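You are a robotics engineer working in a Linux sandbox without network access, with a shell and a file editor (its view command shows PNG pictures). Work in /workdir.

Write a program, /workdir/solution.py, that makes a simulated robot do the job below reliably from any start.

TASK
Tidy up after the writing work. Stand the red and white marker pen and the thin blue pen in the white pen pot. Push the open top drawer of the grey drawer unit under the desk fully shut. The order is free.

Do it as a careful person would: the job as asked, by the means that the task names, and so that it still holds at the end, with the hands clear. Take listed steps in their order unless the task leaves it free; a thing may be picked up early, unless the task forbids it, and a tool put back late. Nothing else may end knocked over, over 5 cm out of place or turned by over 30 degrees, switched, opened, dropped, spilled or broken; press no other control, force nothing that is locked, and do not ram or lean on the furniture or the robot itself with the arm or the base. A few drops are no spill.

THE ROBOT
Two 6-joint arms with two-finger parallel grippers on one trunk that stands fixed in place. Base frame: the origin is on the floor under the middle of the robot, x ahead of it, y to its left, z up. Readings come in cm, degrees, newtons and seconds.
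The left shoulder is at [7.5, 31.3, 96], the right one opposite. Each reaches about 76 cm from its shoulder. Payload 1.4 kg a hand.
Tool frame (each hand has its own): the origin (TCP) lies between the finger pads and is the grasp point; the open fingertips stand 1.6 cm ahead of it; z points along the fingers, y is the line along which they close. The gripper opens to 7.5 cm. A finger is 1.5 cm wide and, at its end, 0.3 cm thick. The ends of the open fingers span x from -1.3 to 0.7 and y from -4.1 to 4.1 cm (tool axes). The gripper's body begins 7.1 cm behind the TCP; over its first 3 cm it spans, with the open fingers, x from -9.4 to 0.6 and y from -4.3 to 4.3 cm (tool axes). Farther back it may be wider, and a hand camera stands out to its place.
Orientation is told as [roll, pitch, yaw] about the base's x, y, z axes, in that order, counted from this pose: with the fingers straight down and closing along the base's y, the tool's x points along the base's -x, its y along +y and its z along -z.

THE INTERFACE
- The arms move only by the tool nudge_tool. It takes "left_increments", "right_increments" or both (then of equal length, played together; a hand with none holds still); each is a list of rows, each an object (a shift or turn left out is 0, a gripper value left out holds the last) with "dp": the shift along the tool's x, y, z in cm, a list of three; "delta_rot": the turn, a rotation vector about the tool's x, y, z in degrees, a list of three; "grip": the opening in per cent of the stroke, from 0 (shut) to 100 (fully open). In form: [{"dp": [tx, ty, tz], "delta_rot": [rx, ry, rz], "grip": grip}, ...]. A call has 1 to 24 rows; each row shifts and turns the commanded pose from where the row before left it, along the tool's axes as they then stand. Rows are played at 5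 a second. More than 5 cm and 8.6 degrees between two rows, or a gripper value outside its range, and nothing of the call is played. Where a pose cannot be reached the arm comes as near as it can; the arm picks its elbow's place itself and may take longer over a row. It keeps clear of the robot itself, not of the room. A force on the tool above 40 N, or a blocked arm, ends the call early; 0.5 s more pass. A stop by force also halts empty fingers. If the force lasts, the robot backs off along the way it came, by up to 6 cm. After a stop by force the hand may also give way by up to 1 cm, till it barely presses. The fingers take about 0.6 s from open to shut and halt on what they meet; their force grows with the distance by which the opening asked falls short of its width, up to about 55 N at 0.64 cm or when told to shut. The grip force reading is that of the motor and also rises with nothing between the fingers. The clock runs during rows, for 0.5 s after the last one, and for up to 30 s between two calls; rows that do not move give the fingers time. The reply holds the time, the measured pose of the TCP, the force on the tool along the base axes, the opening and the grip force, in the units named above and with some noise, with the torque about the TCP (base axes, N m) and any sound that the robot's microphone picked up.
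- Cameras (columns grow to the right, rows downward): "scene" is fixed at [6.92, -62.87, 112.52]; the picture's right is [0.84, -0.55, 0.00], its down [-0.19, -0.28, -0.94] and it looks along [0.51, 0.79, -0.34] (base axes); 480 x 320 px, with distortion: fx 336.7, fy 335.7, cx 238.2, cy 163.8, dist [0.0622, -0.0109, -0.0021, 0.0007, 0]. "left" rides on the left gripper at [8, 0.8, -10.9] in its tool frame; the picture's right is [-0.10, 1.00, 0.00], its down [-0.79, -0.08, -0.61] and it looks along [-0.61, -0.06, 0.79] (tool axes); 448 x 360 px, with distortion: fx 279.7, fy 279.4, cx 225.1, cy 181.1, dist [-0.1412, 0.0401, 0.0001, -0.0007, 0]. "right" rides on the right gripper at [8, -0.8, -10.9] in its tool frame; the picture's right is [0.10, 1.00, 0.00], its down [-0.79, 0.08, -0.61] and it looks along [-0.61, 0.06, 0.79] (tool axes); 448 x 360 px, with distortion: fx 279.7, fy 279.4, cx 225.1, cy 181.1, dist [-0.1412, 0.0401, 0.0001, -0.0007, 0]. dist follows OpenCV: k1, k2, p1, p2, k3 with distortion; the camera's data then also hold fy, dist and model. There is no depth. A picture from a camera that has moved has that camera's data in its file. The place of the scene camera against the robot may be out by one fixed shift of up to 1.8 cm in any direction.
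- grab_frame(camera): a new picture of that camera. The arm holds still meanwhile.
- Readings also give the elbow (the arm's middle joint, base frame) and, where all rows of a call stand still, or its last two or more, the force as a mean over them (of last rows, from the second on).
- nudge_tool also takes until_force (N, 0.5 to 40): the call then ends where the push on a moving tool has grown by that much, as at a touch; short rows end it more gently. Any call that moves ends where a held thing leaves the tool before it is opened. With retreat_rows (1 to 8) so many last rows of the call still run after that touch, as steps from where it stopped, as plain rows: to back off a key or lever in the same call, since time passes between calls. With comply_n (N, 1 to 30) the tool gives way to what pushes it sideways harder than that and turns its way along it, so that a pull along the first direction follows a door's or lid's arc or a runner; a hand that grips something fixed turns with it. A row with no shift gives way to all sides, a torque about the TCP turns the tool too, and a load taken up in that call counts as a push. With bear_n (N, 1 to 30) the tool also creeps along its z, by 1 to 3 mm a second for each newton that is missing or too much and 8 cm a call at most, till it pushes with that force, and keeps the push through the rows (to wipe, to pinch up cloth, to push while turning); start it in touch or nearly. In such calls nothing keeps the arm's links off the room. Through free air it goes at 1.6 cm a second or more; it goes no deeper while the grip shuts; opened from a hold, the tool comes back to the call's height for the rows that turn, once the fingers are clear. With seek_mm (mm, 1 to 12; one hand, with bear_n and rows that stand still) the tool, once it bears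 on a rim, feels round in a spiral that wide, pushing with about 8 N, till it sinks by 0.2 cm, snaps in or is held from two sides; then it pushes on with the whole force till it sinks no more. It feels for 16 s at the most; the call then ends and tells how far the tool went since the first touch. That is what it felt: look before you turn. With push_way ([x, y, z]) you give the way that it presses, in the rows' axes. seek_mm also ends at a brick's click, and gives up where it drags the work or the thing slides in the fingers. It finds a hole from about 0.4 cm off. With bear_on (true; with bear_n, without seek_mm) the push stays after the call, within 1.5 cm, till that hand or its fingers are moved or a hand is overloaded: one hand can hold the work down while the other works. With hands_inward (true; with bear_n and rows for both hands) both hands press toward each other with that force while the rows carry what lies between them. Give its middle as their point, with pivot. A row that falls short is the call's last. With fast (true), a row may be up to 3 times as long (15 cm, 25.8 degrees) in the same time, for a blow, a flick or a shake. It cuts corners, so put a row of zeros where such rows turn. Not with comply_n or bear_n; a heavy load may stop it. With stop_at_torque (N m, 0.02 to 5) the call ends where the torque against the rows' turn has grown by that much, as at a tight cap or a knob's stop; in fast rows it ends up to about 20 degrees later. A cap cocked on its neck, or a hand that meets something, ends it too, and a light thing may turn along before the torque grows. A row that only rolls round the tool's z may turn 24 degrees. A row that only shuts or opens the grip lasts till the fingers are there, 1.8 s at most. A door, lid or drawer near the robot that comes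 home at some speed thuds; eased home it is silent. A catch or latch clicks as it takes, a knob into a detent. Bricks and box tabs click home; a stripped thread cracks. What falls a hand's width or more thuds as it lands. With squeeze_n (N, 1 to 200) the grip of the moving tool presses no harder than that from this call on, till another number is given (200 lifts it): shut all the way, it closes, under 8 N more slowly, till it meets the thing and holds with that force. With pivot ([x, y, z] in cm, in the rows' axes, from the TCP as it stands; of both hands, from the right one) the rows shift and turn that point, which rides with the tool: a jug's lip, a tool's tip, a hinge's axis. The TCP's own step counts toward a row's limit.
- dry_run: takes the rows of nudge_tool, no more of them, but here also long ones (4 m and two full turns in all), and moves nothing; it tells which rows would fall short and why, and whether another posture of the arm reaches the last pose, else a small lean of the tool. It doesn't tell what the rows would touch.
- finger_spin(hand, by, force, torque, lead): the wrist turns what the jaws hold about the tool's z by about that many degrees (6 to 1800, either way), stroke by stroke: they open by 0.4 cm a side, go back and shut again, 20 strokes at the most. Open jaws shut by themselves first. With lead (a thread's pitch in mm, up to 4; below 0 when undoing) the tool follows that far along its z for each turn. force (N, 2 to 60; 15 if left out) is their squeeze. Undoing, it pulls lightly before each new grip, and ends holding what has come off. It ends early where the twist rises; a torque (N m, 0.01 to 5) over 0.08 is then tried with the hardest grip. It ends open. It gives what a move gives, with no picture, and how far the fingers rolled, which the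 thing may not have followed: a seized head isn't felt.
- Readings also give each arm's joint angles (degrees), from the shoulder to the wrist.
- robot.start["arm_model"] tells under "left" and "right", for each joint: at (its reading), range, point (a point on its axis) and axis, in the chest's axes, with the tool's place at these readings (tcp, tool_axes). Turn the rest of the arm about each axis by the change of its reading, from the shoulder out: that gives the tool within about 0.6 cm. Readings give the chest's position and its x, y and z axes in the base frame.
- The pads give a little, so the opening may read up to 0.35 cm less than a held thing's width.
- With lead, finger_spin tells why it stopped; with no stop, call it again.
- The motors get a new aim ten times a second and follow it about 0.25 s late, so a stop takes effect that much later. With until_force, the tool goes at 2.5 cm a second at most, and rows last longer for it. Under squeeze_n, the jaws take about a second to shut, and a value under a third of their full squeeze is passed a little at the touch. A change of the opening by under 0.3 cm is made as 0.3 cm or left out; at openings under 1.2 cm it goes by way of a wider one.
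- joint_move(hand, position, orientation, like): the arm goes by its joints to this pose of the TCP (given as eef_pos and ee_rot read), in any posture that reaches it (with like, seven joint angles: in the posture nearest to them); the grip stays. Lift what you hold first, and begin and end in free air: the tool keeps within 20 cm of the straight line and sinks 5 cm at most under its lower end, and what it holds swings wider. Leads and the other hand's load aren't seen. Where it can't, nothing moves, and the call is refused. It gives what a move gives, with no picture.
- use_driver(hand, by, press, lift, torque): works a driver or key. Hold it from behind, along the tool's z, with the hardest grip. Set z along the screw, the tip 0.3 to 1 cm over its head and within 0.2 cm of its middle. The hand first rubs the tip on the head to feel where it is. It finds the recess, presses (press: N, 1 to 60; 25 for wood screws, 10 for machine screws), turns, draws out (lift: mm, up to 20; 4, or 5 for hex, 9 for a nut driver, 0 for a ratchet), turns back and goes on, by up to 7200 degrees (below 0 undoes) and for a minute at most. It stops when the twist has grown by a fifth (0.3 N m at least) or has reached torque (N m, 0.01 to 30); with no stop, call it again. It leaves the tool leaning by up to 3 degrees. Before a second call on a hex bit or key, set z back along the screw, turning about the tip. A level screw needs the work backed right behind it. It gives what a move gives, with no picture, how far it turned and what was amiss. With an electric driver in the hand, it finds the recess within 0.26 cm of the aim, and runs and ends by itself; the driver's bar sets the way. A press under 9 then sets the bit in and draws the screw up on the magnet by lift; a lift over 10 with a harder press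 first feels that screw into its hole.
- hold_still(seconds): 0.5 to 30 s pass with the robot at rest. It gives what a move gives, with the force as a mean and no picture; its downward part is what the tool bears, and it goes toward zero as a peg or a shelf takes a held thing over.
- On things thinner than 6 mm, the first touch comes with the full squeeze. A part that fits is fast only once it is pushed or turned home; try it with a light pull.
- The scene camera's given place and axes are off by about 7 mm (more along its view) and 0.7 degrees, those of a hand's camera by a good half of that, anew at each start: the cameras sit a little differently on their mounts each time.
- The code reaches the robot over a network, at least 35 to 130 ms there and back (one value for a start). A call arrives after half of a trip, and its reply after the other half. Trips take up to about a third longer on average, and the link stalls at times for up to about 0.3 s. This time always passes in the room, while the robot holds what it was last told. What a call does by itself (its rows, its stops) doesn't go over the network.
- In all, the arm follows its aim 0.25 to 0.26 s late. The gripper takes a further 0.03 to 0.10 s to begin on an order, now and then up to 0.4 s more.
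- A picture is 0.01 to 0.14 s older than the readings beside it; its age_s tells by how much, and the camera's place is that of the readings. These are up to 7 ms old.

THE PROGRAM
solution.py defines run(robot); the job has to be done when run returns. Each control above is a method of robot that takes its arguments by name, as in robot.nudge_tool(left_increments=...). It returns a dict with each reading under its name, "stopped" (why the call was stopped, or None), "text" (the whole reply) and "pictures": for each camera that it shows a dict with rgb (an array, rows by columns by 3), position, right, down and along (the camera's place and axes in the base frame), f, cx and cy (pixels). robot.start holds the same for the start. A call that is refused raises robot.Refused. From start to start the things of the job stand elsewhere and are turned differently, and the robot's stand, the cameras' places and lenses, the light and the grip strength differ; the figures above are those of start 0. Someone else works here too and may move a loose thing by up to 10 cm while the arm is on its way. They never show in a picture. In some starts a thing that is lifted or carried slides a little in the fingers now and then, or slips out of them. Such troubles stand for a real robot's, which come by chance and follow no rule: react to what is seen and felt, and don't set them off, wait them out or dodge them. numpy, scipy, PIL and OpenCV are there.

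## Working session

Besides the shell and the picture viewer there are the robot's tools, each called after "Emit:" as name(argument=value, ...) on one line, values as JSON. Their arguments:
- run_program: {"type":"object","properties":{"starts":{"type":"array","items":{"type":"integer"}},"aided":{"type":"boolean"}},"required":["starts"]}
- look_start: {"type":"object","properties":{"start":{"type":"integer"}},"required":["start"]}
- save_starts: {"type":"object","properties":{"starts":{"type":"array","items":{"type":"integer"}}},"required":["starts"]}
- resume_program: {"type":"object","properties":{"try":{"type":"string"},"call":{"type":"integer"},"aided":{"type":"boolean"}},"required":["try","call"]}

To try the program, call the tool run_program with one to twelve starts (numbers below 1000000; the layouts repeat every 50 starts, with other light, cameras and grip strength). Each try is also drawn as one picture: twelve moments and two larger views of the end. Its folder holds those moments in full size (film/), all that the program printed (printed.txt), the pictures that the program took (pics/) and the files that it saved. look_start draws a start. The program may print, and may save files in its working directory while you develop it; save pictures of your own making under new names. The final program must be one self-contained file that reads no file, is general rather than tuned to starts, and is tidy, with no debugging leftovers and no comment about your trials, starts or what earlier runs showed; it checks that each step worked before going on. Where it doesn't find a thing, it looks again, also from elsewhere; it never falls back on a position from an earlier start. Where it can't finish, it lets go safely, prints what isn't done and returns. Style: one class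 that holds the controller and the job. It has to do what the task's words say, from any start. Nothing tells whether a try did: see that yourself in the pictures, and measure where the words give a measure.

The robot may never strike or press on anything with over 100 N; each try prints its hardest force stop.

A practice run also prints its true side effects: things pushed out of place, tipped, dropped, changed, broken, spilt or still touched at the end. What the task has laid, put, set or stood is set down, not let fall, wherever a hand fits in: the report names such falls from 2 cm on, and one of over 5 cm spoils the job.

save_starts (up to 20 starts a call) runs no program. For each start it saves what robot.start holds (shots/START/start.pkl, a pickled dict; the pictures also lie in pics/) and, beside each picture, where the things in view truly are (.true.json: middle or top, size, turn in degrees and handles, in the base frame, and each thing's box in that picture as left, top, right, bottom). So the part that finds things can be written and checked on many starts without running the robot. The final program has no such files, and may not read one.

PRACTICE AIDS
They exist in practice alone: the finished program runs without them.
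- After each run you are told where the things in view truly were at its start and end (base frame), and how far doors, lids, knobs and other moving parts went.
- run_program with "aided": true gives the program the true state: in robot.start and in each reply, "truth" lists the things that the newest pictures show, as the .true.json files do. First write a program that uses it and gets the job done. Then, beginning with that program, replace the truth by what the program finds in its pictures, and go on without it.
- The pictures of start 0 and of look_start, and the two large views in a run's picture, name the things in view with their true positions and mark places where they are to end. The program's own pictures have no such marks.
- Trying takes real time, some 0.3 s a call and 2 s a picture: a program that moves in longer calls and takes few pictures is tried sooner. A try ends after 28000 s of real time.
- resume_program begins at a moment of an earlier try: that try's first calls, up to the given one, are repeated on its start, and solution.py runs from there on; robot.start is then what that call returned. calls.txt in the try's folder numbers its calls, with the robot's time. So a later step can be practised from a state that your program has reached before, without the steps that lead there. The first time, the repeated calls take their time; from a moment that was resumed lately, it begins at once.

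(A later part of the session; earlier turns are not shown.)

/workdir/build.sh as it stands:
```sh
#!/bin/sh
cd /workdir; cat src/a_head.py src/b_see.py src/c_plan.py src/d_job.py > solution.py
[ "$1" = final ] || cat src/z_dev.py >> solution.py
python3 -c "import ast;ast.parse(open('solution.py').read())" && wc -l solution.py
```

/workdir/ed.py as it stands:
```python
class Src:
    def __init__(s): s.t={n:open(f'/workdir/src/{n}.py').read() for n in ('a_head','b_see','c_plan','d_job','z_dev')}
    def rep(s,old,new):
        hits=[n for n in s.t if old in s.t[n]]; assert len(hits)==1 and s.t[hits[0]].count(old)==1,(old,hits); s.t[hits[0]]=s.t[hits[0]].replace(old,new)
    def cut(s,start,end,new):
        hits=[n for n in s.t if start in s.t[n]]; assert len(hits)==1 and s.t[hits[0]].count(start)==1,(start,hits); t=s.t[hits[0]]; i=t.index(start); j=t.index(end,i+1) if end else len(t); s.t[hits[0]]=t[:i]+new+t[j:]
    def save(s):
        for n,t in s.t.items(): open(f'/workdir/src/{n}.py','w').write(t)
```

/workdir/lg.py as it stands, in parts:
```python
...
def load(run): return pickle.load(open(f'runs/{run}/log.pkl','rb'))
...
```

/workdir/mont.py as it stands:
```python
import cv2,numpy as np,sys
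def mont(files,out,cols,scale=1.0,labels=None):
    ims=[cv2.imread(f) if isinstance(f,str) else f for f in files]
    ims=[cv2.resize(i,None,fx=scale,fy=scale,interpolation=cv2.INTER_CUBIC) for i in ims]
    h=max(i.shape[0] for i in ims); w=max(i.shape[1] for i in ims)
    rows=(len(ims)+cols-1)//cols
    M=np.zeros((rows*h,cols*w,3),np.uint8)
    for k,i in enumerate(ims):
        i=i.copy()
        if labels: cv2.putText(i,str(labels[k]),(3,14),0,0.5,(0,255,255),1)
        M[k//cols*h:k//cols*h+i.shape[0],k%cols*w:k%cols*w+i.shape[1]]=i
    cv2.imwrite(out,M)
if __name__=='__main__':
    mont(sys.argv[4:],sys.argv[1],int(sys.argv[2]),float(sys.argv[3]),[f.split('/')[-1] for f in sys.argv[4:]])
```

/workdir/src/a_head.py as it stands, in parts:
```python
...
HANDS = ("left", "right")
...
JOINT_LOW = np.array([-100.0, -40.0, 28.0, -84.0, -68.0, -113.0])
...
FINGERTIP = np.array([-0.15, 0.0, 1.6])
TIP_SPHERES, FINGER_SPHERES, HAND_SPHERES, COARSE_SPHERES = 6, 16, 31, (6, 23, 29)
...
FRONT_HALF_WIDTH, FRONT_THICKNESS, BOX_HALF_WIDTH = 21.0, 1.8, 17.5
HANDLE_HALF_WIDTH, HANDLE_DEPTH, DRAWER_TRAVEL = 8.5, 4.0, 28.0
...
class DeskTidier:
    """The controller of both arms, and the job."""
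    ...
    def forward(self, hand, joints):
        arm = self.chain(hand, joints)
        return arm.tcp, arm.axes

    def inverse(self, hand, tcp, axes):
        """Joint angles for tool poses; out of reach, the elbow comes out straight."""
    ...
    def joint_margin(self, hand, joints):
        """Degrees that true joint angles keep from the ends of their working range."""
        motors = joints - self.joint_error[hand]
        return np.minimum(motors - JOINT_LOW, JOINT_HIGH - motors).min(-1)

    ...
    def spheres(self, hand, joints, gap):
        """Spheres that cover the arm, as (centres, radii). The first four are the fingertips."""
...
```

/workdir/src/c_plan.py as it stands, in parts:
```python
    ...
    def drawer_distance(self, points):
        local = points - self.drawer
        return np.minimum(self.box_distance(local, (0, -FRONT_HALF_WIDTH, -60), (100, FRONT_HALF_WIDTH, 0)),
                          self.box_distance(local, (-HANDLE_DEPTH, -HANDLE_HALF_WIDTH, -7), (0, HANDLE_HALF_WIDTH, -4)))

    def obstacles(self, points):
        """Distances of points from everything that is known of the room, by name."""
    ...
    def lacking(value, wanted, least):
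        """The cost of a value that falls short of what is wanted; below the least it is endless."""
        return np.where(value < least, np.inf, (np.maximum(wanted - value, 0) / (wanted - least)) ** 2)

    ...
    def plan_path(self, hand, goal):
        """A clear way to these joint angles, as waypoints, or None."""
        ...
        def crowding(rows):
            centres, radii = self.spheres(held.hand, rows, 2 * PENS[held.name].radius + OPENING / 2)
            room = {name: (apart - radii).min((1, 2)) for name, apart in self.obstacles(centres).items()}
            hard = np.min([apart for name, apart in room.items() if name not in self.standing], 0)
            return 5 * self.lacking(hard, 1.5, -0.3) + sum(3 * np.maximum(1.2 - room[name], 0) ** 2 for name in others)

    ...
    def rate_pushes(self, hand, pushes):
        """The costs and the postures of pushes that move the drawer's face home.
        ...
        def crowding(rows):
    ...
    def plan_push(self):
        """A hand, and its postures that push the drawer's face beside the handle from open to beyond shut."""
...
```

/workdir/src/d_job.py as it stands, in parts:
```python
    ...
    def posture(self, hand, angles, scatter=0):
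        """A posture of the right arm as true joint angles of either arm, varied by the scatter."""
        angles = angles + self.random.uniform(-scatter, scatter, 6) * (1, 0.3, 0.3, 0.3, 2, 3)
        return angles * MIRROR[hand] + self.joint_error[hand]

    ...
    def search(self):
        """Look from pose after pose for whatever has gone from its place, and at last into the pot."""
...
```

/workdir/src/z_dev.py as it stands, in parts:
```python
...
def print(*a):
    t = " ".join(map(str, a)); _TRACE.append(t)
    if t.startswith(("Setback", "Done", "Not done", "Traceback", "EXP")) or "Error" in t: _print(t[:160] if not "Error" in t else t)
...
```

Emit:
run_program(starts=[193,201,204,206,208,209,210,212,213,214,219,247])

```text
start 193: the program ran to its end; ended at 268 s after 133 calls; force stops 0; side effects: none; picture: runs/027_start193/film.png
truly, at the start (base frame, cm): marker pen middle [68.4, 1.8, 76.9], turned -154.0 degrees; pen pot middle [67.2, -12.7, 80.9], turned 119.0 degrees; pen middle [57.3, -22.5, 76.5], turned -61.0 degrees; top drawer unit drawer middle [56.8, -15.7, 50.3], slid to 28.0 (shut 0.0, open 45.5); water bottle middle [62.9, -51.6, 86.6], turned -135.0 degrees; lid middle [62.9, -51.6, 97.0], turned -135.0 degrees; mug middle [79.9, -30.4, 80.7], turned -115.0 degrees; headphones middle [57.3, -70.0, 79.7], turned -135.0 degrees; bench video light middle [1.0, -49.9, 99.7], turned -81.0 degrees
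truly, at the end (base frame, cm): marker pen middle [66.3, -13.2, 82.8], turned -134.0 degrees; pen pot middle [67.2, -12.5, 80.9], turned 120.0 degrees; pen middle [68.5, -11.6, 82.4], turned 141.0 degrees; top drawer unit drawer middle [76.6, -35.5, 50.3], slid to -0.0 (shut 0.0, open 45.5); lid middle [62.9, -51.6, 97.0], turned -135.0 degrees; water bottle middle [62.9, -51.6, 86.6], turned -135.0 degrees
truly, parts that move: top drawer unit drawer slides from 0 (shut) to 455 (open) mm: 280 at the start, -0 to 280 on the way, -0 at the end; middle drawer unit drawer slides from 0 (shut) to 455 (open) mm: 0 at the start, 0 to 0 on the way, 0 at the end; cd case lid turns from 0 (shut) to 175 (open) degrees: -0 at the start, -0 to -0 on the way, -0 at the end
Done: both pens stand in the pot, the drawer is shut.

start 201: the program ran to its end; ended at 382 s after 186 calls; force stops 0; side effects: none; picture: runs/027_start201/film.png
truly, at the start (base frame, cm): marker pen middle [45.7, 13.1, 76.9], turned -86.0 degrees; pen pot middle [53.2, -6.1, 80.9], turned -166.0 degrees; pen middle [55.1, -17.5, 76.5], turned 25.0 degrees; top drawer unit drawer middle [51.3, -1.0, 50.3], slid to 28.0 (shut 0.0, open 45.5); bench video light middle [36.0, -64.6, 99.7], turned -36.0 degrees; memory stick cap middle [73.9, 20.3, 76.5], turned -85.0 degrees; memory stick cap middle [73.9, 15.8, 76.5], turned -85.0 degrees; memory stick middle [76.2, 20.5, 76.5], turned -85.0 degrees; memory stick middle [76.2, 16.0, 76.5], turned -85.0 degrees; water bottle middle [81.0, -22.0, 86.6], turned -90.0 degrees; lid middle [81.0, -22.0, 97.0], turned -90.0 degrees; cd case middle [82.0, 32.0, 76.5], turned -91.0 degrees; music disc middle [82.5, 32.0, 76.5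], turned -91.0 degrees; cd case lid middle [82.7, 32.0, 76.9], turned to -0.0 degrees (shut 0.0, open 175.0)
truly, at the end (base frame, cm): marker pen middle [54.7, -5.9, 82.9], turned 4.0 degrees; pen pot middle [53.2, -6.1, 80.9], turned -166.0 degrees; pen middle [52.2, -6.4, 82.3], turned -44.0 degrees; top drawer unit drawer middle [79.3, -1.0, 50.3], slid to -0.0 (shut 0.0, open 45.5); bench video light middle [36.0, -64.6, 99.7], turned -36.0 degrees; memory stick cap middle [73.9, 20.3, 76.5], turned -85.0 degrees; lid middle [81.0, -22.0, 97.0], turned -90.0 degrees
truly, parts that move: top drawer unit drawer slides from 0 (shut) to 455 (open) mm: 280 at the start, -0 to 280 on the way, -0 at the end; cd case lid turns from 0 (shut) to 175 (open) degrees: -0 at the start, -0 to -0 on the way, -0 at the end
Setback: the blue pen has left the fingers.
Setback: the blue pen has left the fingers.
Done: both pens stand in the pot, the drawer is shut.

start 204: the program ran to its end; ended at 472 s after 229 calls; force stops 0; side effects: none; picture: runs/027_start204/film.png
truly, at the start (base frame, cm): marker pen middle [53.9, 31.2, 76.9], turned 73.0 degrees; pen pot middle [64.9, 13.9, 80.9], turned -38.0 degrees; pen middle [62.3, -11.0, 76.5], turned -151.0 degrees; top drawer unit drawer middle [51.3, 4.0, 50.3], slid to 28.0 (shut 0.0, open 45.5); bench video light middle [36.0, -59.6, 99.7], turned -36.0 degrees; water bottle middle [81.0, -17.0, 86.6], turned -90.0 degrees; lid middle [81.0, -17.0, 97.0], turned -90.0 degrees
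truly, at the end (base frame, cm): marker pen middle [66.6, 14.1, 83.0], turned 157.0 degrees; pen pot middle [64.9, 13.9, 80.9], turned -37.0 degrees; pen middle [63.1, 12.3, 83.4], turned -131.0 degrees; top drawer unit drawer middle [79.3, 4.0, 50.3], slid to -0.0 (shut 0.0, open 45.5); bench video light middle [36.0, -59.6, 99.7], turned -36.0 degrees; memory stick cap middle [73.9, 25.3, 76.5], turned -85.0 degrees; memory stick cap middle [73.9, 20.8, 76.5], turned -85.0 degrees
truly, parts that move: top drawer unit drawer slides from 0 (shut) to 455 (open) mm: 280 at the start, -0 to 280 on the way, -0 at the end; cd case lid turns from 0 (shut) to 175 (open) degrees: -0 at the start, -0 to -0 on the way, -0 at the end; cd case lid turns from 0 (shut) to 175 (open) degrees: -0 at the start, -0 to -0 on the way, -0 at the end; cd case lid turns from 0 (shut) to 175 (open) degrees: -0 at the start, -0 to -0 on the way, -0 at the end; cd stop button slides from 0 (shut) to 2 (open) mm: -0 at the start, -0 to -0 on the way, -0 at the end; cd case lid turns from 0 (shut) to 175 (open) degrees: -0 at the start, -0 to -0 on the way, -0 at the end
Setback: the marker has left the fingers.
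Setback: the blue pen has left the fingers.
Setback: the blue pen has left the fingers.
Done: both pens stand in the pot, the drawer is shut.

start 206: the program ran to its end; ended at 256 s after 127 calls; force stops 0; side effects: none; picture: runs/027_start206/film.png
truly, at the start (base frame, cm): marker pen middle [50.9, 30.0, 76.9], turned 84.0 degrees; pen pot middle [56.6, 11.5, 80.9], turned 28.0 degrees; pen middle [59.7, -4.5, 76.5], turned -101.0 degrees; top drawer unit drawer middle [51.3, 4.0, 50.3], slid to 28.0 (shut 0.0, open 45.5); bench video light middle [36.0, -59.6, 99.7], turned -36.0 degrees; memory stick cap middle [73.9, 25.3, 76.5], turned -85.0 degrees; memory stick cap middle [73.9, 20.8, 76.5], turned -85.0 degrees; memory stick middle [76.2, 25.5, 76.5], turned -85.0 degrees; memory stick middle [76.2, 21.0, 76.5], turned -85.0 degrees; mug middle [78.0, 10.0, 80.7], turned -70.0 degrees; water bottle middle [81.0, -17.0, 86.6], turned -90.0 degrees; cd case middle [82.0, 37.0, 76.5], turned -91.0 degrees; lid middle [81.0, -17.0, 97.0], turned -90.0 degrees
truly, at the end (base frame, cm): marker pen middle [58.6, 11.8, 83.1], turned -33.0 degrees; pen pot middle [56.6, 11.5, 80.9], turned 28.0 degrees; pen middle [57.1, 11.9, 82.3], turned 58.0 degrees; top drawer unit drawer middle [79.3, 4.0, 50.3], slid to -0.0 (shut 0.0, open 45.5); memory stick cap middle [73.9, 25.3, 76.5], turned -85.0 degrees; memory stick cap middle [73.9, 20.8, 76.5], turned -85.0 degrees
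truly, parts that move: top drawer unit drawer slides from 0 (shut) to 455 (open) mm: 280 at the start, -0 to 280 on the way, -0 at the end; middle drawer unit drawer slides from 0 (shut) to 455 (open) mm: 0 at the start, 0 to 0 on the way, 0 at the end; cd case lid turns from 0 (shut) to 175 (open) degrees: -0 at the start, -0 to -0 on the way, -0 at the end; cd case lid turns from 0 (shut) to 175 (open) degrees: -0 at the start, -0 to -0 on the way, -0 at the end; cd case lid turns from 0 (shut) to 175 (open) degrees: -0 at the start, -0 to -0 on the way, -0 at the end
Done: both pens stand in the pot, the drawer is shut.

start 208: the program ran to its end; ended at 238 s after 117 calls; force stops 0; side effects: none; picture: runs/027_start208/film.png
truly, at the start (base frame, cm): marker pen middle [49.4, 36.1, 76.9], turned 172.0 degrees; pen pot middle [62.1, 20.7, 80.9], turned 106.0 degrees; pen middle [53.1, -13.8, 76.5], turned 107.0 degrees; top drawer unit drawer middle [51.3, 4.0, 50.3], slid to 28.0 (shut 0.0, open 45.5); bench video light middle [36.0, -59.6, 99.7], turned -36.0 degrees; memory stick middle [76.2, 25.5, 76.5], turned -85.0 degrees; memory stick middle [76.2, 21.0, 76.5], turned -85.0 degrees; mug middle [78.0, 10.0, 80.7], turned -70.0 degrees; water bottle middle [81.0, -17.0, 86.6], turned -90.0 degrees; cd case middle [82.0, 37.0, 76.5], turned -91.0 degrees
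truly, at the end (base frame, cm): marker pen middle [63.6, 20.5, 82.9], turned 171.0 degrees; pen pot middle [62.1, 20.7, 80.9], turned 106.0 degrees; pen middle [62.4, 18.9, 82.6], turned 175.0 degrees; top drawer unit drawer middle [79.3, 4.0, 50.3], slid to -0.0 (shut 0.0, open 45.5); bench video light middle [36.0, -59.6, 99.7], turned -36.0 degrees; memory stick cap middle [73.9, 25.3, 76.5], turned -85.0 degrees; memory stick cap middle [73.9, 20.8, 76.5], turned -85.0 degrees
truly, parts that move: top drawer unit drawer slides from 0 (shut) to 455 (open) mm: 280 at the start, -0 to 280 on the way, -0 at the end; middle drawer unit drawer slides from 0 (shut) to 455 (open) mm: 0 at the start, 0 to 0 on the way, 0 at the end; cd case lid turns from 0 (shut) to 175 (open) degrees: -0 at the start, -0 to -0 on the way, -0 at the end; cd case lid turns from 0 (shut) to 175 (open) degrees: -0 at the start, -0 to -0 on the way, -0 at the end; cd case lid turns from 0 (shut) to 175 (open) degrees: -0 at the start, -0 to -0 on the way, -0 at the end; cd stop button slides from 0 (shut) to 2 (open) mm: -0 at the start, -0 to -0 on the way, -0 at the end; cd play button slides from 0 (shut) to 2 (open) mm: -0 at the start, -0 to -0 on the way, -0 at the end
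Done: both pens stand in the pot, the drawer is shut.

start 209: the program ran to its end; ended at 264 s after 139 calls; force stops 0; side effects: none; picture: runs/027_start209/film.png
truly, at the start (base frame, cm): marker pen middle [50.6, 24.9, 76.9], turned 52.0 degrees; pen pot middle [59.0, 8.4, 80.9], turned -111.0 degrees; pen middle [55.7, -15.2, 76.5], turned -92.0 degrees; top drawer unit drawer middle [51.3, -1.0, 50.3], slid to 28.0 (shut 0.0, open 45.5); bench video light middle [36.0, -64.6, 99.7], turned -36.0 degrees; memory stick cap middle [73.9, 20.3, 76.5], turned -85.0 degrees; memory stick cap middle [73.9, 15.8, 76.5], turned -85.0 degrees; memory stick middle [76.2, 20.5, 76.5], turned -85.0 degrees; memory stick middle [76.2, 16.0, 76.5], turned -85.0 degrees; water bottle middle [81.0, -22.0, 86.6], turned -90.0 degrees; cd case middle [82.0, 32.0, 76.5], turned -91.0 degrees; cd case lid middle [82.7, 32.0, 76.9], turned to -0.0 degrees (shut 0.0, open 175.0)
truly, at the end (base frame, cm): marker pen middle [60.7, 8.0, 83.0], turned 3.0 degrees; pen pot middle [59.0, 8.4, 80.9], turned -111.0 degrees; pen middle [58.1, 8.2, 82.3], turned -120.0 degrees; top drawer unit drawer middle [79.3, -1.0, 50.3], slid to -0.0 (shut 0.0, open 45.5); bench video light middle [36.0, -64.6, 99.7], turned -36.0 degrees; memory stick cap middle [73.9, 20.3, 76.5], turned -85.0 degrees; lid middle [81.0, -22.0, 97.0], turned -90.0 degrees
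truly, parts that move: top drawer unit drawer slides from 0 (shut) to 455 (open) mm: 280 at the start, -0 to 280 on the way, -0 at the end; cd case lid turns from 0 (shut) to 175 (open) degrees: -0 at the start, -0 to -0 on the way, -0 at the end; middle drawer unit drawer slides from 0 (shut) to 455 (open) mm: 0 at the start, 0 to 0 on the way, 0 at the end; cd case lid turns from 0 (shut) to 175 (open) degrees: -0 at the start, -0 to -0 on the way, -0 at the end; cd case lid turns from 0 (shut) to 175 (open) degrees: -0 at the start, -0 to -0 on the way, -0 at the end; cd stop button slides from 0 (shut) to 2 (open) mm: -0 at the start, -0 to -0 on the way, -0 at the end; cd play button slides from 0 (shut) to 2 (open) mm: -0 at the start, -0 to -0 on the way, -0 at the end
Setback: the marker is no longer between the fingers.
Done: both pens stand in the pot, the drawer is shut.

start 210: the program ran to its end; ended at 372 s after 161 calls; force stops 0; side effects: none; picture: runs/027_start210/film.png
truly, at the start (base frame, cm): marker pen middle [57.3, 9.6, 76.9], turned 4.0 degrees; pen pot middle [55.6, -0.5, 80.9], turned -3.0 degrees; pen middle [53.8, -23.6, 76.5], turned -123.0 degrees; top drawer unit drawer middle [51.3, -6.0, 50.3], slid to 28.0 (shut 0.0, open 45.5); memory stick cap middle [73.9, 15.3, 76.5], turned -85.0 degrees; bench video light middle [36.0, -69.6, 99.7], turned -36.0 degrees; memory stick cap middle [73.9, 10.8, 76.5], turned -85.0 degrees; water bottle middle [81.0, -27.0, 86.6], turned -90.0 degrees; memory stick middle [76.2, 15.5, 76.5], turned -85.0 degrees; lid middle [81.0, -27.0, 97.0], turned -90.0 degrees; memory stick middle [76.2, 11.0, 76.5], turned -85.0 degrees; cd case middle [82.0, 27.0, 76.5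], turned -91.0 degrees; cd case middle [78.5, 48.0, 76.5], turned -87.0 degrees; music disc middle [82.5, 27.0, 76.5], turned -91.0 degrees
truly, at the end (base frame, cm): marker pen middle [55.4, -10.7, 83.0], turned 138.0 degrees; pen pot middle [53.7, -10.3, 80.9], turned 2.0 degrees; pen middle [53.9, -9.3, 82.4], turned 16.0 degrees; top drawer unit drawer middle [79.3, -6.0, 50.3], slid to -0.0 (shut 0.0, open 45.5); lid middle [81.0, -27.0, 97.0], turned -90.0 degrees
truly, parts that move: top drawer unit drawer slides from 0 (shut) to 455 (open) mm: 280 at the start, -0 to 280 on the way, -0 at the end; middle drawer unit drawer slides from 0 (shut) to 455 (open) mm: 0 at the start, 0 to 0 on the way, 0 at the end; cd case lid turns from 0 (shut) to 175 (open) degrees: -0 at the start, -0 to -0 on the way, -0 at the end; cd stop button slides from 0 (shut) to 2 (open) mm: -0 at the start, -0 to -0 on the way, -0 at the end; cd case lid turns from 0 (shut) to 175 (open) degrees: -0 at the start, -0 to -0 on the way, -0 at the end; cd play button slides from 0 (shut) to 2 (open) mm: -0 at the start, -0 to -0 on the way, -0 at the end; cd case lid turns from 0 (shut) to 175 (open) degrees: -0 at the start, -0 to -0 on the way, -0 at the end
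Done: both pens stand in the pot, the drawer is shut.

start 212: the program ran to its end; ended at 339 s after 165 calls; force stops 0; side effects: none; picture: runs/027_start212/film.png
truly, at the start (base frame, cm): marker pen middle [55.1, 29.3, 76.9], turned -26.0 degrees; pen pot middle [48.9, 13.2, 80.9], turned 57.0 degrees; pen middle [53.8, -1.5, 76.5], turned 176.0 degrees; top drawer unit drawer middle [51.3, -1.0, 50.3], slid to 28.0 (shut 0.0, open 45.5); bench video light middle [36.0, -64.6, 99.7], turned -36.0 degrees; memory stick cap middle [73.9, 20.3, 76.5], turned -85.0 degrees; memory stick cap middle [73.9, 15.8, 76.5], turned -85.0 degrees; memory stick middle [76.2, 20.5, 76.5], turned -85.0 degrees; memory stick middle [76.2, 16.0, 76.5], turned -85.0 degrees; water bottle middle [81.0, -22.0, 86.6], turned -90.0 degrees; lid middle [81.0, -22.0, 97.0], turned -90.0 degrees; cd case middle [82.0, 32.0, 76.5], turned -91.0 degrees; cd case lid middle [82.7, 32.0, 76.9], turned to -0.0 degrees (shut 0.0, open 175.0)
truly, at the end (base frame, cm): marker pen middle [50.1, 13.1, 82.5], turned -135.0 degrees; pen pot middle [49.0, 13.2, 80.9], turned 57.0 degrees; pen middle [47.2, 11.9, 83.1], turned -122.0 degrees; top drawer unit drawer middle [79.3, -1.0, 50.3], slid to -0.0 (shut 0.0, open 45.5); bench video light middle [36.0, -64.6, 99.7], turned -36.0 degrees; lid middle [81.0, -22.0, 97.0], turned -90.0 degrees; memory stick cap middle [73.9, 20.3, 76.5], turned -85.0 degrees
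truly, parts that move: top drawer unit drawer slides from 0 (shut) to 455 (open) mm: 280 at the start, -0 to 280 on the way, -0 at the end; cd case lid turns from 0 (shut) to 175 (open) degrees: -0 at the start, -0 to -0 on the way, -0 at the end; cd case lid turns from 0 (shut) to 175 (open) degrees: -0 at the start, -0 to -0 on the way, -0 at the end; cd case lid turns from 0 (shut) to 175 (open) degrees: -0 at the start, -0 to -0 on the way, -0 at the end; cd stop button slides from 0 (shut) to 2 (open) mm: -0 at the start, -0 to -0 on the way, -0 at the end; cd play button slides from 0 (shut) to 2 (open) mm: -0 at the start, -0 to -0 on the way, -0 at the end
Setback: the marker has left the fingers.
Setback: the marker is no longer between the fingers.
Done: both pens stand in the pot, the drawer is shut.

start 213: the program ran to its end; ended at 262 s after 118 calls; force stops 0; side effects: none; picture: runs/027_start213/film.png
truly, at the start (base frame, cm): marker pen middle [60.3, 7.4, 76.9], turned -95.0 degrees; pen pot middle [48.9, 7.1, 80.9], turned 24.0 degrees; pen middle [51.2, -5.6, 76.5], turned 133.0 degrees; top drawer unit drawer middle [51.3, -1.0, 50.3], slid to 28.0 (shut 0.0, open 45.5); bench video light middle [36.0, -64.6, 99.7], turned -36.0 degrees; memory stick cap middle [73.9, 20.3, 76.5], turned -85.0 degrees; memory stick cap middle [73.9, 15.8, 76.5], turned -85.0 degrees; memory stick middle [76.2, 20.5, 76.5], turned -85.0 degrees; memory stick middle [76.2, 16.0, 76.5], turned -85.0 degrees; water bottle middle [81.0, -22.0, 86.6], turned -90.0 degrees; lid middle [81.0, -22.0, 97.0], turned -90.0 degrees; cd case middle [82.0, 32.0, 76.5], turned -91.0 degrees; cd case lid middle [82.7, 32.0, 76.9], turned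 to -0.0 degrees (shut 0.0, open 175.0)
truly, at the end (base frame, cm): marker pen middle [50.7, 6.8, 82.9], turned 178.0 degrees; pen pot middle [49.2, 7.0, 80.9], turned 24.0 degrees; pen middle [48.0, 7.4, 82.4], turned 47.0 degrees; top drawer unit drawer middle [79.3, -1.0, 50.3], slid to -0.0 (shut 0.0, open 45.5); bench video light middle [36.0, -64.6, 99.7], turned -36.0 degrees; memory stick cap middle [73.9, 20.3, 76.5], turned -85.0 degrees; lid middle [81.0, -22.0, 97.0], turned -90.0 degrees
truly, parts that move: top drawer unit drawer slides from 0 (shut) to 455 (open) mm: 280 at the start, -0 to 280 on the way, -0 at the end; cd case lid turns from 0 (shut) to 175 (open) degrees: -0 at the start, -0 to -0 on the way, -0 at the end; middle drawer unit drawer slides from 0 (shut) to 455 (open) mm: 0 at the start, 0 to 0 on the way, 0 at the end
Done: both pens stand in the pot, the drawer is shut.

start 214: the program ran to its end; ended at 281 s after 132 calls; force stops 0; side effects: none; picture: runs/027_start214/film.png
truly, at the start (base frame, cm): marker pen middle [48.3, 26.2, 76.9], turned -125.0 degrees; pen pot middle [48.4, 8.9, 80.9], turned -81.0 degrees; pen middle [54.7, -13.1, 76.5], turned -42.0 degrees; top drawer unit drawer middle [51.3, -6.0, 50.3], slid to 28.0 (shut 0.0, open 45.5); memory stick cap middle [73.9, 15.3, 76.5], turned -85.0 degrees; memory stick cap middle [73.9, 10.8, 76.5], turned -85.0 degrees; bench video light middle [36.0, -69.6, 99.7], turned -36.0 degrees; memory stick middle [76.2, 15.5, 76.5], turned -85.0 degrees; water bottle middle [81.0, -27.0, 86.6], turned -90.0 degrees; lid middle [81.0, -27.0, 97.0], turned -90.0 degrees; memory stick middle [76.2, 11.0, 76.5], turned -85.0 degrees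; cd case middle [82.0, 27.0, 76.5], turned -91.0 degrees; cd case middle [78.5, 48.0, 76.5], turned -87.0 degrees; cd case lid middle [82.7, 27.0, 76.9], turned to -0.0 degrees (shut 0.0, open 175.0)
truly, at the end (base frame, cm): marker pen middle [50.1, 9.7, 83.0], turned 169.0 degrees; pen pot middle [48.4, 8.9, 80.9], turned -81.0 degrees; pen middle [48.2, 9.4, 82.2], turned -79.0 degrees; top drawer unit drawer middle [79.3, -6.0, 50.3], slid to -0.0 (shut 0.0, open 45.5); lid middle [81.0, -27.0, 97.0], turned -90.0 degrees
truly, parts that move: top drawer unit drawer slides from 0 (shut) to 455 (open) mm: 280 at the start, -0 to 280 on the way, -0 at the end; cd case lid turns from 0 (shut) to 175 (open) degrees: -0 at the start, -0 to -0 on the way, -0 at the end; cd case lid turns from 0 (shut) to 175 (open) degrees: -0 at the start, -0 to -0 on the way, -0 at the end; cd case lid turns from 0 (shut) to 175 (open) degrees: -0 at the start, -0 to -0 on the way, -0 at the end; cd stop button slides from 0 (shut) to 2 (open) mm: -0 at the start, -0 to -0 on the way, -0 at the end; cd play button slides from 0 (shut) to 2 (open) mm: -0 at the start, -0 to -0 on the way, -0 at the end
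Setback: the marker is no longer between the fingers.
Done: both pens stand in the pot, the drawer is shut.

start 219: the program ran to its end; ended at 277 s after 126 calls; force stops 0; side effects: none; picture: runs/027_start219/film.png
truly, at the start (base frame, cm): marker pen middle [49.6, 27.2, 76.9], turned 1.0 degrees; pen pot middle [54.8, 2.6, 80.9], turned -18.0 degrees; pen middle [58.5, -11.8, 76.5], turned 33.0 degrees; top drawer unit drawer middle [51.3, -1.0, 50.3], slid to 28.0 (shut 0.0, open 45.5); bench video light middle [36.0, -64.6, 99.7], turned -36.0 degrees; memory stick cap middle [73.9, 20.3, 76.5], turned -85.0 degrees; memory stick cap middle [73.9, 15.8, 76.5], turned -85.0 degrees; memory stick middle [76.2, 20.5, 76.5], turned -85.0 degrees; memory stick middle [76.2, 16.0, 76.5], turned -85.0 degrees; water bottle middle [81.0, -22.0, 86.6], turned -90.0 degrees; lid middle [81.0, -22.0, 97.0], turned -90.0 degrees; cd case middle [82.0, 32.0, 76.5], turned -91.0 degrees; cd case lid middle [82.7, 32.0, 76.9], turned to -0.0 degrees (shut 0.0, open 175.0)
truly, at the end (base frame, cm): marker pen middle [56.6, 2.4, 83.0], turned 5.0 degrees; pen pot middle [54.9, 2.6, 80.9], turned -18.0 degrees; pen middle [54.7, 2.0, 82.3], turned 109.0 degrees; top drawer unit drawer middle [79.3, -1.0, 50.3], slid to -0.0 (shut 0.0, open 45.5); bench video light middle [36.0, -64.6, 99.7], turned -36.0 degrees; lid middle [81.0, -22.0, 97.0], turned -90.0 degrees; memory stick cap middle [73.9, 20.3, 76.5], turned -85.0 degrees
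truly, parts that move: top drawer unit drawer slides from 0 (shut) to 455 (open) mm: 280 at the start, -0 to 280 on the way, -0 at the end; cd case lid turns from 0 (shut) to 175 (open) degrees: -0 at the start, -0 to -0 on the way, -0 at the end; cd case lid turns from 0 (shut) to 175 (open) degrees: -0 at the start, -0 to -0 on the way, -0 at the end; cd case lid turns from 0 (shut) to 175 (open) degrees: -0 at the start, -0 to -0 on the way, -0 at the end; cd stop button slides from 0 (shut) to 2 (open) mm: -0 at the start, -0 to -0 on the way, -0 at the end
Done: both pens stand in the pot, the drawer is shut.

start 247: the program ran to its end; ended at 409 s after 180 calls; force stops 0; side effects: none; picture: runs/027_start247/film.png
truly, at the start (base frame, cm): marker pen middle [73.0, 17.9, 76.9], turned -44.0 degrees; pen pot middle [63.7, -9.3, 80.9], turned -153.0 degrees; pen middle [76.0, -23.5, 76.5], turned -99.0 degrees; top drawer unit drawer middle [61.3, -11.0, 50.3], slid to 28.0 (shut 0.0, open 45.5)
truly, at the end (base frame, cm): marker pen middle [65.5, -9.2, 83.1], turned 168.0 degrees; pen pot middle [63.7, -9.3, 80.9], turned -153.0 degrees; pen middle [63.9, -8.6, 82.3], turned 44.0 degrees; top drawer unit drawer middle [89.3, -11.0, 50.3], slid to -0.0 (shut 0.0, open 45.5)
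truly, parts that move: top drawer unit drawer slides from 0 (shut) to 455 (open) mm: 280 at the start, -0 to 280 on the way, -0 at the end; middle drawer unit drawer slides from 0 (shut) to 455 (open) mm: 0 at the start, 0 to 0 on the way, 0 at the end; cd case lid turns from 0 (shut) to 175 (open) degrees: -0 at the start, -0 to -0 on the way, -0 at the end; cd case lid turns from 0 (shut) to 175 (open) degrees: -0 at the start, -0 to -0 on the way, -0 at the end; cd stop button slides from 0 (shut) to 2 (open) mm: -0 at the start, -0 to -0 on the way, -0 at the end; cd play button slides from 0 (shut) to 2 (open) mm: -0 at the start, -0 to -0 on the way, -0 at the end; cd case lid turns from 0 (shut) to 175 (open) degrees: -0 at the start, -0 to -0 on the way, -0 at the end
Setback: the drawer is out of reach.
Setback: the drawer is out of reach.
Not done: the drawer is not known to be shut.
```

```bash
cd /workdir && ./build.sh && sed -n '1,60p' runs/027_start247/calls.txt | cut -c1-150 | tail -32; python3 - <<'E'
import cv2,glob
from mont import mont
f=sorted(glob.glob('/workdir/runs/027_start210/film/*.png')); print(len(f))
im=cv2.imread('/workdir/runs/027_start210/film.png')[:600]; cv2.imwrite('/workdir/v/f.png',im)
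E
```

```text
1622 solution.py
29 67.0 s nudge_tool
30 72.3 s nudge_tool
31 77.8 s nudge_tool
32 83.1 s nudge_tool
33 88.5 s nudge_tool
34 93.9 s nudge_tool
35 99.3 s nudge_tool
36 104.7 s nudge_tool
37 108.9 s nudge_tool
38 110.4 s nudge_tool
39 115.8 s nudge_tool
40 121.2 s nudge_tool
41 122.0 s nudge_tool
42 122.8 s nudge_tool
43 128.0 s nudge_tool
44 128.8 s joint_move
45 134.4 s nudge_tool
46 139.8 s nudge_tool
47 142.2 s nudge_tool
48 142.3 s grab_frame
49 144.5 s nudge_tool
50 149.8 s nudge_tool
51 152.6 s nudge_tool
52 152.7 s grab_frame
53 152.8 s grab_frame
54 155.2 s nudge_tool
55 156.2 s nudge_tool
56 157.2 s nudge_tool
57 158.0 s nudge_tool
58 158.8 s nudge_tool
59 158.9 s grab_frame
60 160.5 s nudge_tool
12
```

View /workdir/v/f.png

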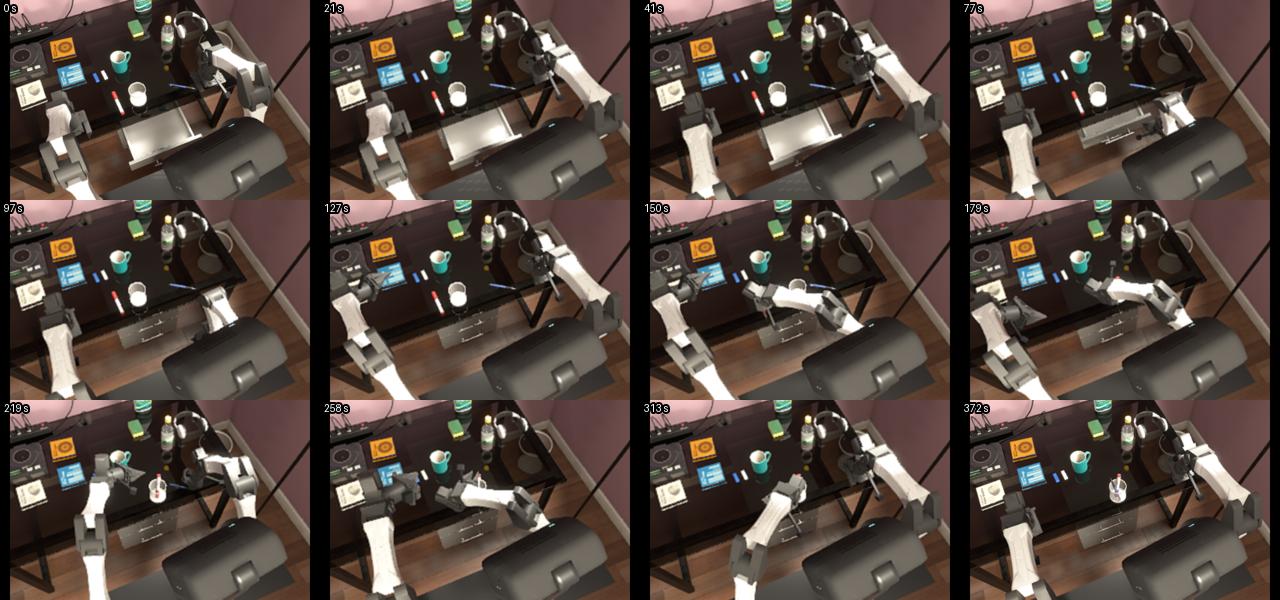

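Emit:
run_program(starts=[247], aided=true)

```text
start 247: the program ran to its end; ended at 405 s after 182 calls; force stops 0; side effects: none; picture: runs/028_start247/film.png
truly, at the start (base frame, cm): marker pen middle [73.0, 17.9, 76.9], turned -44.0 degrees; pen pot middle [63.7, -9.3, 80.9], turned -153.0 degrees; pen middle [76.0, -23.5, 76.5], turned -99.0 degrees; top drawer unit drawer middle [61.3, -11.0, 50.3], slid to 28.0 (shut 0.0, open 45.5)
truly, at the end (base frame, cm): marker pen middle [65.8, -9.0, 83.1], turned 160.0 degrees; pen pot middle [63.7, -9.3, 80.9], turned -153.0 degrees; pen middle [63.5, -9.3, 83.5], turned 31.0 degrees; top drawer unit drawer middle [89.3, -11.0, 50.3], slid to -0.0 (shut 0.0, open 45.5)
truly, parts that move: top drawer unit drawer slides from 0 (shut) to 455 (open) mm: 280 at the start, -0 to 280 on the way, -0 at the end; middle drawer unit drawer slides from 0 (shut) to 455 (open) mm: 0 at the start, 0 to 0 on the way, 0 at the end; cd case lid turns from 0 (shut) to 175 (open) degrees: -0 at the start, -0 to -0 on the way, -0 at the end; cd case lid turns from 0 (shut) to 175 (open) degrees: -0 at the start, -0 to -0 on the way, -0 at the end; cd stop button slides from 0 (shut) to 2 (open) mm: -0 at the start, -0 to -0 on the way, -0 at the end; cd play button slides from 0 (shut) to 2 (open) mm: -0 at the start, -0 to -0 on the way, -0 at the end; cd case lid turns from 0 (shut) to 175 (open) degrees: -0 at the start, -0 to -0 on the way, -0 at the end
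Setback: the drawer is out of reach.
Done: both pens stand in the pot, the drawer is shut.
```

```bash
cd /workdir && grep -v "look #" runs/028_start247/trace.txt | sed -n '1,/pick_up/p' | cut -c1-280; grep -n "" runs/027_start247/calls.txt | sed -n '26,34p'
```

```text
   calibrate: 731 [ 0.3  0.5  0.5  2.1 -0.   0.3] [ 0.2  0.4 -0.   1.7 -0.6 -0.6]
   find_drawer: {place=[ 39.7 -10.9  57.3] fit=0.97 support=0.96 seen=1.00}
   find_lying: marker 12 {place=[ 72.3  18.5  75.9 315.2] fit=0.94 support=0.63 seen=1.00}
   find_lying: blue pen 12 {place=[ 75.2 -23.7  75.9 261.5] fit=0.73 support=0.55 seen=1.00}
   survey: pot [62.7 -9.2 75.9] TRUE [63.7, -9.3, 80.9] -153.0 edge 52.7999999999999 drawer [ 39.7 -10.9  57.3] marker [ 72.3  18.5  75.9 315.2] TRUE [73.0, 17.9, 76.9] -44.0 blue pen [ 75.2 -23.7  75.9 261.5] TRUE [76.0, -23.5, 76.5] -99.0
[42] >> shut_drawer ()
Setback: the drawer is out of reach.
[42] >> shut_drawer ()
   settle: trim [0. 0. 0. 0. 0. 0.] tcp [ 35.8 -25.8  54.5] off [0.2 0.1 0.2] F [1.0, -0.1, 3.0] gap 0.0 gf 41.1
   send right 55 rows {'until_force': 17} -> stopped in row 10 (right hand): the force on the tool changed by as mu tcp [ 38.8 -25.9  54.2] off [0. 0. 0.] F [0.2, 0.9, -2.0] gap 0.0 gf 40.8 joints [ 21.9  81.4 122.  -49.8 -16.3 -62.9]
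   send right 240 rows {'until_force': 12} -> stopped in row 12 (right hand): the force on the tool changed by as mu tcp [ 39.  -26.1  53.9] off [0. 0. 0.] F [-0.4, 0.1, 0.9] gap 0.0 gf 41.5 joints [ 21.3  82.1 121.2 -49.5 -15.7 -65.8]
   send right 235 rows {'until_force': 18} -> stopped in row 24 (right hand): the force on the tool changed by as mu tcp [ 66.4 -26.7  53.6] off [0. 0. 0.] F [0.0, -0.3, 1.1] gap 0.0 gf 41.9 joints [   2.5  109.6   56.3  -45.2   16.4 -108.8]
   send right 25 rows {'until_force': 12} -> stopped in row 5 (right hand): the force on the tool changed by as muc tcp [ 66.4 -26.7  53.6] off [0. 0. 0.] F [1.5, 0.2, -2.3] gap 0.0 gf 41.9 joints [   2.5  109.7   56.2  -45.2   16.4 -108.8]
   send right 24 rows {'until_force': 18} -> stopped in row 6 (right hand): the force on the tool changed by as muc tcp [ 66.3 -26.7  53.3] off [0. 0. 0.] F [0.1, 0.1, -1.3] gap 0.0 gf 41.6 joints [   2.5  110.    56.1  -45.2   16.5 -108.9]
   anchor: right set() tcp [ 43.6 -26.2  54. ] off [-0.  -0.  -0.1] F [-0.1, 0.4, 0.5] gap 0.0 gf 41.7
   find_drawer: None
[140] >> pick_up (marker)
26:26 41.6 s nudge_tool
27:27 59.5 s nudge_tool
28:28 64.1 s nudge_tool
29:29 67.0 s nudge_tool
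30:30 72.3 s nudge_tool
31:31 77.8 s nudge_tool
32:32 83.1 s nudge_tool
33:33 88.5 s nudge_tool
34:34 93.9 s nudge_tool
```

```bash
cd /workdir && cat > /tmp/t14.py <<'E'
import sys,time; sys.path.insert(0,'/workdir')
from lg import *
L=load('028_start247')
T=M.DeskTidier.__new__(M.DeskTidier); T.__dict__.update(copy.deepcopy(L[12][3])); T.reading=dict(L[12][2])
T.drawer=np.array([39.7,-10.9,57.3]); T.drawer_home=67.7
T.joints=lambda h:T.posture(h,np.array(M.REST,float))
for seed in range(int(sys.argv[1])):
    T.random=np.random.default_rng(seed)
    best=[]; rp=M.DeskTidier.rate_pushes; fin=[]
    def rp2(h,p,*a):
        c,j=rp(T,h,p,*a); best.append((c.min(),p[c.argmin()])); 
        if len(p)>1000: fin.append(int((c<1000).sum()))
        return c,j
    T.rate_pushes=rp2; t=time.time()
    r=T.plan_push(); c,p=min(best,key=lambda b:b[0]); print(fin,r and r[0],round(c,1),np.round(p),f"{time.time()-t:.0f}s")
    if r:
        cc,rr=T.spheres(r[0],r[1],0); ob={k:round(float((v-rr).min()),1) for k,v in T.obstacles(cc).items()}; print('   ',ob,T.joint_margin(r[0],r[1]).min().round(1),r[1][-1])
E
python3 /tmp/t14.py 5
```

```text
[0, 0, 0, 0] None inf [ 14.  10. -92. -34.  79.  83.  30. -13.   6.   5.   4.] 1s
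[0, 0, 0, 0] None inf [  1.  61. -71.  31.  64. -15.  34. -15.   6.   2.   4.] 1s
[0, 0, 1, 0] right 28.7 [ -0.  16. -76.  -3.  64.  78.  19. -15.   5.   4.   1.] 1s
    {'robot': 9.8, 'desk': -0.3, 'clutter': 25.7, 'drawer': -5.5, 'pot': 4.6, 'marker': 40.3, 'blue pen': 17.1} 0.4 [  0.66 113.01  48.66 -45.57  -3.03  79.45]
[0, 0, 0, 0] None inf [-41.   8.  60.   6.  58. -13.  27. -16.   7.   2.   2.] 1s
[0, 0, 1, 0] right 16.3 [  17.   30.  -88.   20.   56. -100.   20.  -16.    5.    4.    2.] 1s
    {'robot': 4.6, 'desk': -0.1, 'clutter': 23.2, 'drawer': -5.5, 'pot': 7.3, 'marker': 41.2, 'blue pen': 15.0} 0.2 [   1.85  113.23   42.38  -30.14   15.1  -110.04]
```

```bash
cd /workdir && cp src/c_plan.py /tmp/c_plan.bak && python3 - <<'E'
from ed import Src
S=Src()
S.cut('''        def crowding(rows):
            centres, radii = self.spheres(hand, rows, 0)
            tcp, tool''',None,'''        centres, radii = self.spheres(hand, joints, 0)
        pushed = np.maximum(tips - self.drawer, 0) * (1, 0, 0)
        drawer = self.drawer_distance(centres - pushed[:, :, None]) - radii
        room = {name: (apart - radii).min((1, 2)) for name, apart in self.obstacles(centres).items()}
        loose = np.min([apart for name, apart in room.items() if name not in ("desk", "robot", "drawer")], 0)
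        missed = np.linalg.norm(self.forward(hand, joints)[0] + axes @ FINGERTIP - tips, axis=-1).max(1)
        needs = [(1, self.joint_margin(hand, joints).min(1) - missed, 4, 0),
                 (1, joints[..., 2].min(1), JOINT_LOW[2] + 16, JOINT_LOW[2] - 2),
                 (15, beyond[:, 0], 4.5, 0), (12, room["desk"], 4, -0.5), (8, room["robot"], 4.5, 0.5),
                 (12, loose, 7, 1), (5, drawer[:, 0].min(1), 4, 0.5),
                 (3, drawer[..., FINGER_SPHERES:].min((1, 2)), 4, 0.5),
                 (12, drawer[..., TIP_SPHERES:FINGER_SPHERES].min((1, 2)), 0.8, -3)]
        cost = np.linalg.norm(last - first, axis=1) / 60 + 4 * (1 - axes[:, -1, 0, 2])
        for weight, value, wanted, least in needs:
            cost += weight * self.lacking(np.maximum(value, least), wanted, least)
            cost += 60 * np.maximum(least - value, 0) / (wanted - least)
        return cost, np.all([value >= least for _, value, _, least in needs], 0), joints

    def plan_push(self):
        """A hand, and its postures that push the drawer's face beside the handle from open to beyond shut."""
        plans, yaws = [], [0, 3]
        for hand, side in itertools.product(HANDS, (-1, 1)):
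            low, high = np.sort([(-50, -10, -100, -35, 50, -100, 14, side * (HANDLE_HALF_WIDTH + 3.5), 3.5, 1.5, 1.5),
                                 (50, 65, 100, 35, 85, 100, 37, side * (FRONT_HALF_WIDTH - 4), 9, 5, 4.5)], 0)
            low[yaws] += self.facing / 2
            high[yaws] += self.facing / 2
            pushes = self.random.uniform(low, high, (1500, len(low)))
            for scatter in np.geomspace(0.18, 0.02, 12):
                costs, possible, joints = self.rate_pushes(hand, pushes)
                if possible.any():
                    best = np.flatnonzero(possible)[costs[possible].argmin()]
                    plans.append((costs[best], hand, joints[best]))
                parents = pushes[np.argsort(costs)[:12]]
                children = self.random.normal(np.repeat(parents, 25, 0), scatter * (high - low))
                pushes = np.vstack([parents[:3], np.clip(children, low, high)])
        for _, hand, joints in sorted(plans, key=lambda plan: plan[0])[:24:2]:
            if self.plan_path(hand, joints[0]) is not None:
                return hand, joints
        return None
''')
S.rep('''        """The costs and the postures of pushes that move the drawer's face home.
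''','''        """The costs of pushes that move the drawer's face home, which of them are possible, and their postures.
''')
S.rep('''        joints = self.inverse(hand, tips - axes @ FINGERTIP, axes)

''','''        joints = self.inverse(hand, tips - axes @ FINGERTIP, axes)
''')
S.save()
E
cat > /tmp/t14.py <<'E'
import sys,time; sys.path.insert(0,'/workdir')
from lg import *
def go(run,drawer,seeds):
  L=load(run)
  T=M.DeskTidier.__new__(M.DeskTidier); T.__dict__.update(dict(facing=0.,base_axes=np.eye(3),midline=0.)); T.__dict__.update(copy.deepcopy(L[12][3])); T.reading=dict(L[12][2])
  T.drawer=np.array(drawer); T.drawer_home=drawer[0]+28
  T.joints=lambda h:T.posture(h,np.array(M.REST,float))
  for seed in range(seeds):
    T.random=np.random.default_rng(seed)
    best=[]; rp=M.DeskTidier.rate_pushes
    def rp2(h,p,*a):
        c,ok,j=rp(T,h,p,*a); k=np.where(ok,c,np.inf); best.append((k.min(),p[k.argmin()])); return c,ok,j
    T.rate_pushes=rp2; t=time.time()
    r=T.plan_push(); c,p=min(best,key=lambda b:b[0]); o=''
    if r:
        cc,rr=T.spheres(r[0],r[1],0); ob={k:round(float((v-rr).min()),1) for k,v in T.obstacles(cc).items()}; o=f"desk {ob['desk']} robot {ob['robot']} pot {ob['pot']} m {T.joint_margin(r[0],r[1]).min():.1f}"
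    print(run,r and r[0],round(c,1),' '.join(f'{v:.0f}' for v in p[:8]),p[8:].round(1),o,f"{time.time()-t:.0f}s",flush=True)
if sys.argv[1]=='a':
    go('028_start247',[39.7,-10.9,57.3],5); go('020_start65',[36.85,3.73,57.16],2)
else:
    go('026_start43',[31.3,28.8,56.7],3); go('020_start61',[25.4,-1.5,56.5],2); go('020_start50',[30.9,-1.5,57.2],2)
E
(python3 /tmp/t14.py a > /tmp/a.txt 2>&1 & python3 /tmp/t14.py b > /tmp/b.txt 2>&1; wait); cat /tmp/a.txt /tmp/b.txt
```

```text
028_start247 right 16.3 31 35 -88 20 57 -100 21 -16 [5.4 4.  1.9] desk 0.1 robot 4.3 pot 7.0 m 0.0 11s
028_start247 right 16.3 20 30 -76 24 58 -100 28 -17 [5.2 3.8 1.9] desk 0.2 robot 5.2 pot 8.8 m 0.0 12s
028_start247 right 16.6 26 34 -75 23 58 -100 22 -16 [5.4 4.  1.5] desk 0.4 robot 4.6 pot 8.5 m 0.0 12s
028_start247 right 16.3 -6 36 -73 18 58 -100 20 -17 [5.  4.6 2.2] desk -0.1 robot 4.5 pot 7.7 m 0.0 11s
028_start247 right 16.2 4 34 -70 19 57 -100 17 -17 [5.3 4.5 2.2] desk -0.0 robot 4.6 pot 7.9 m 0.0 11s
020_start65 left 9.8 -7 32 -100 8 56 -100 18 17 [6.6 5.  2.4] desk 1.4 robot 3.8 pot 6.7 m 0.2 11s
020_start65 left 9.8 -6 35 -86 8 57 -100 29 17 [6.2 4.3 2.8] desk 1.2 robot 3.8 pot 6.4 m 0.0 11s
026_start43 right 12.0 -10 30 -100 9 74 -100 28 -14 [3.5 4.2 2.5] desk 0.5 robot 4.4 pot 11.8 m 0.4 11s
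026_start43 right 12.0 -12 32 -93 8 74 -100 23 -14 [3.5 4.2 2.5] desk 0.5 robot 4.2 pot 11.6 m 0.4 12s
026_start43 right 12.0 -6 26 -97 9 74 -99 29 -13 [3.5 4.8 2.3] desk 0.7 robot 4.4 pot 11.2 m 0.6 11s
020_start61 right 8.3 -1 -10 -100 -6 72 -100 30 -16 [3.6 4.8 3.8] desk 2.0 robot 3.4 pot 12.2 m 0.1 11s
020_start61 right 8.5 0 -9 -88 1 72 -100 31 -13 [3.5 4.8 4.2] desk 1.8 robot 3.7 pot 11.5 m 0.2 11s
020_start50 right 6.9 -7 7 -85 23 65 -100 26 -15 [5.6 4.8 4.4] desk 1.9 robot 4.3 pot 11.2 m 0.3 11s
020_start50 right 6.5 -10 9 -86 25 67 -100 29 -17 [5.2 4.5 4. ] desk 2.0 robot 4.1 pot 13.9 m 0.5 11s
```

```bash
cd /workdir && python3 - <<'E'
import glob,re,numpy as np
v=[]
for f in sorted(glob.glob('runs/0(19|2)*/trace.txt'.replace('(19|2)','19'))+glob.glob('runs/02*/trace.txt')):
    t=open(f).read()
    m=re.search(r'edge ([\d.]+) drawer \[\s*([\d.]+)',t); s=re.findall(r"until_force': \d+\} -> .*? tcp \[\s*([\d.]+)",t)
    if m and s: v.append((float(s[-1])-float(m.group(1)),float(s[-1])-float(m.group(2))))
v=np.array(v); print(len(v),v.mean(0).round(2),v.std(0).round(2),v.min(0).round(1),v.max(0).round(1))
E
```

```text
38 [13.09 26.12] [0.76 0.81] [11.7 23.2] [14.4 27.7]
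```

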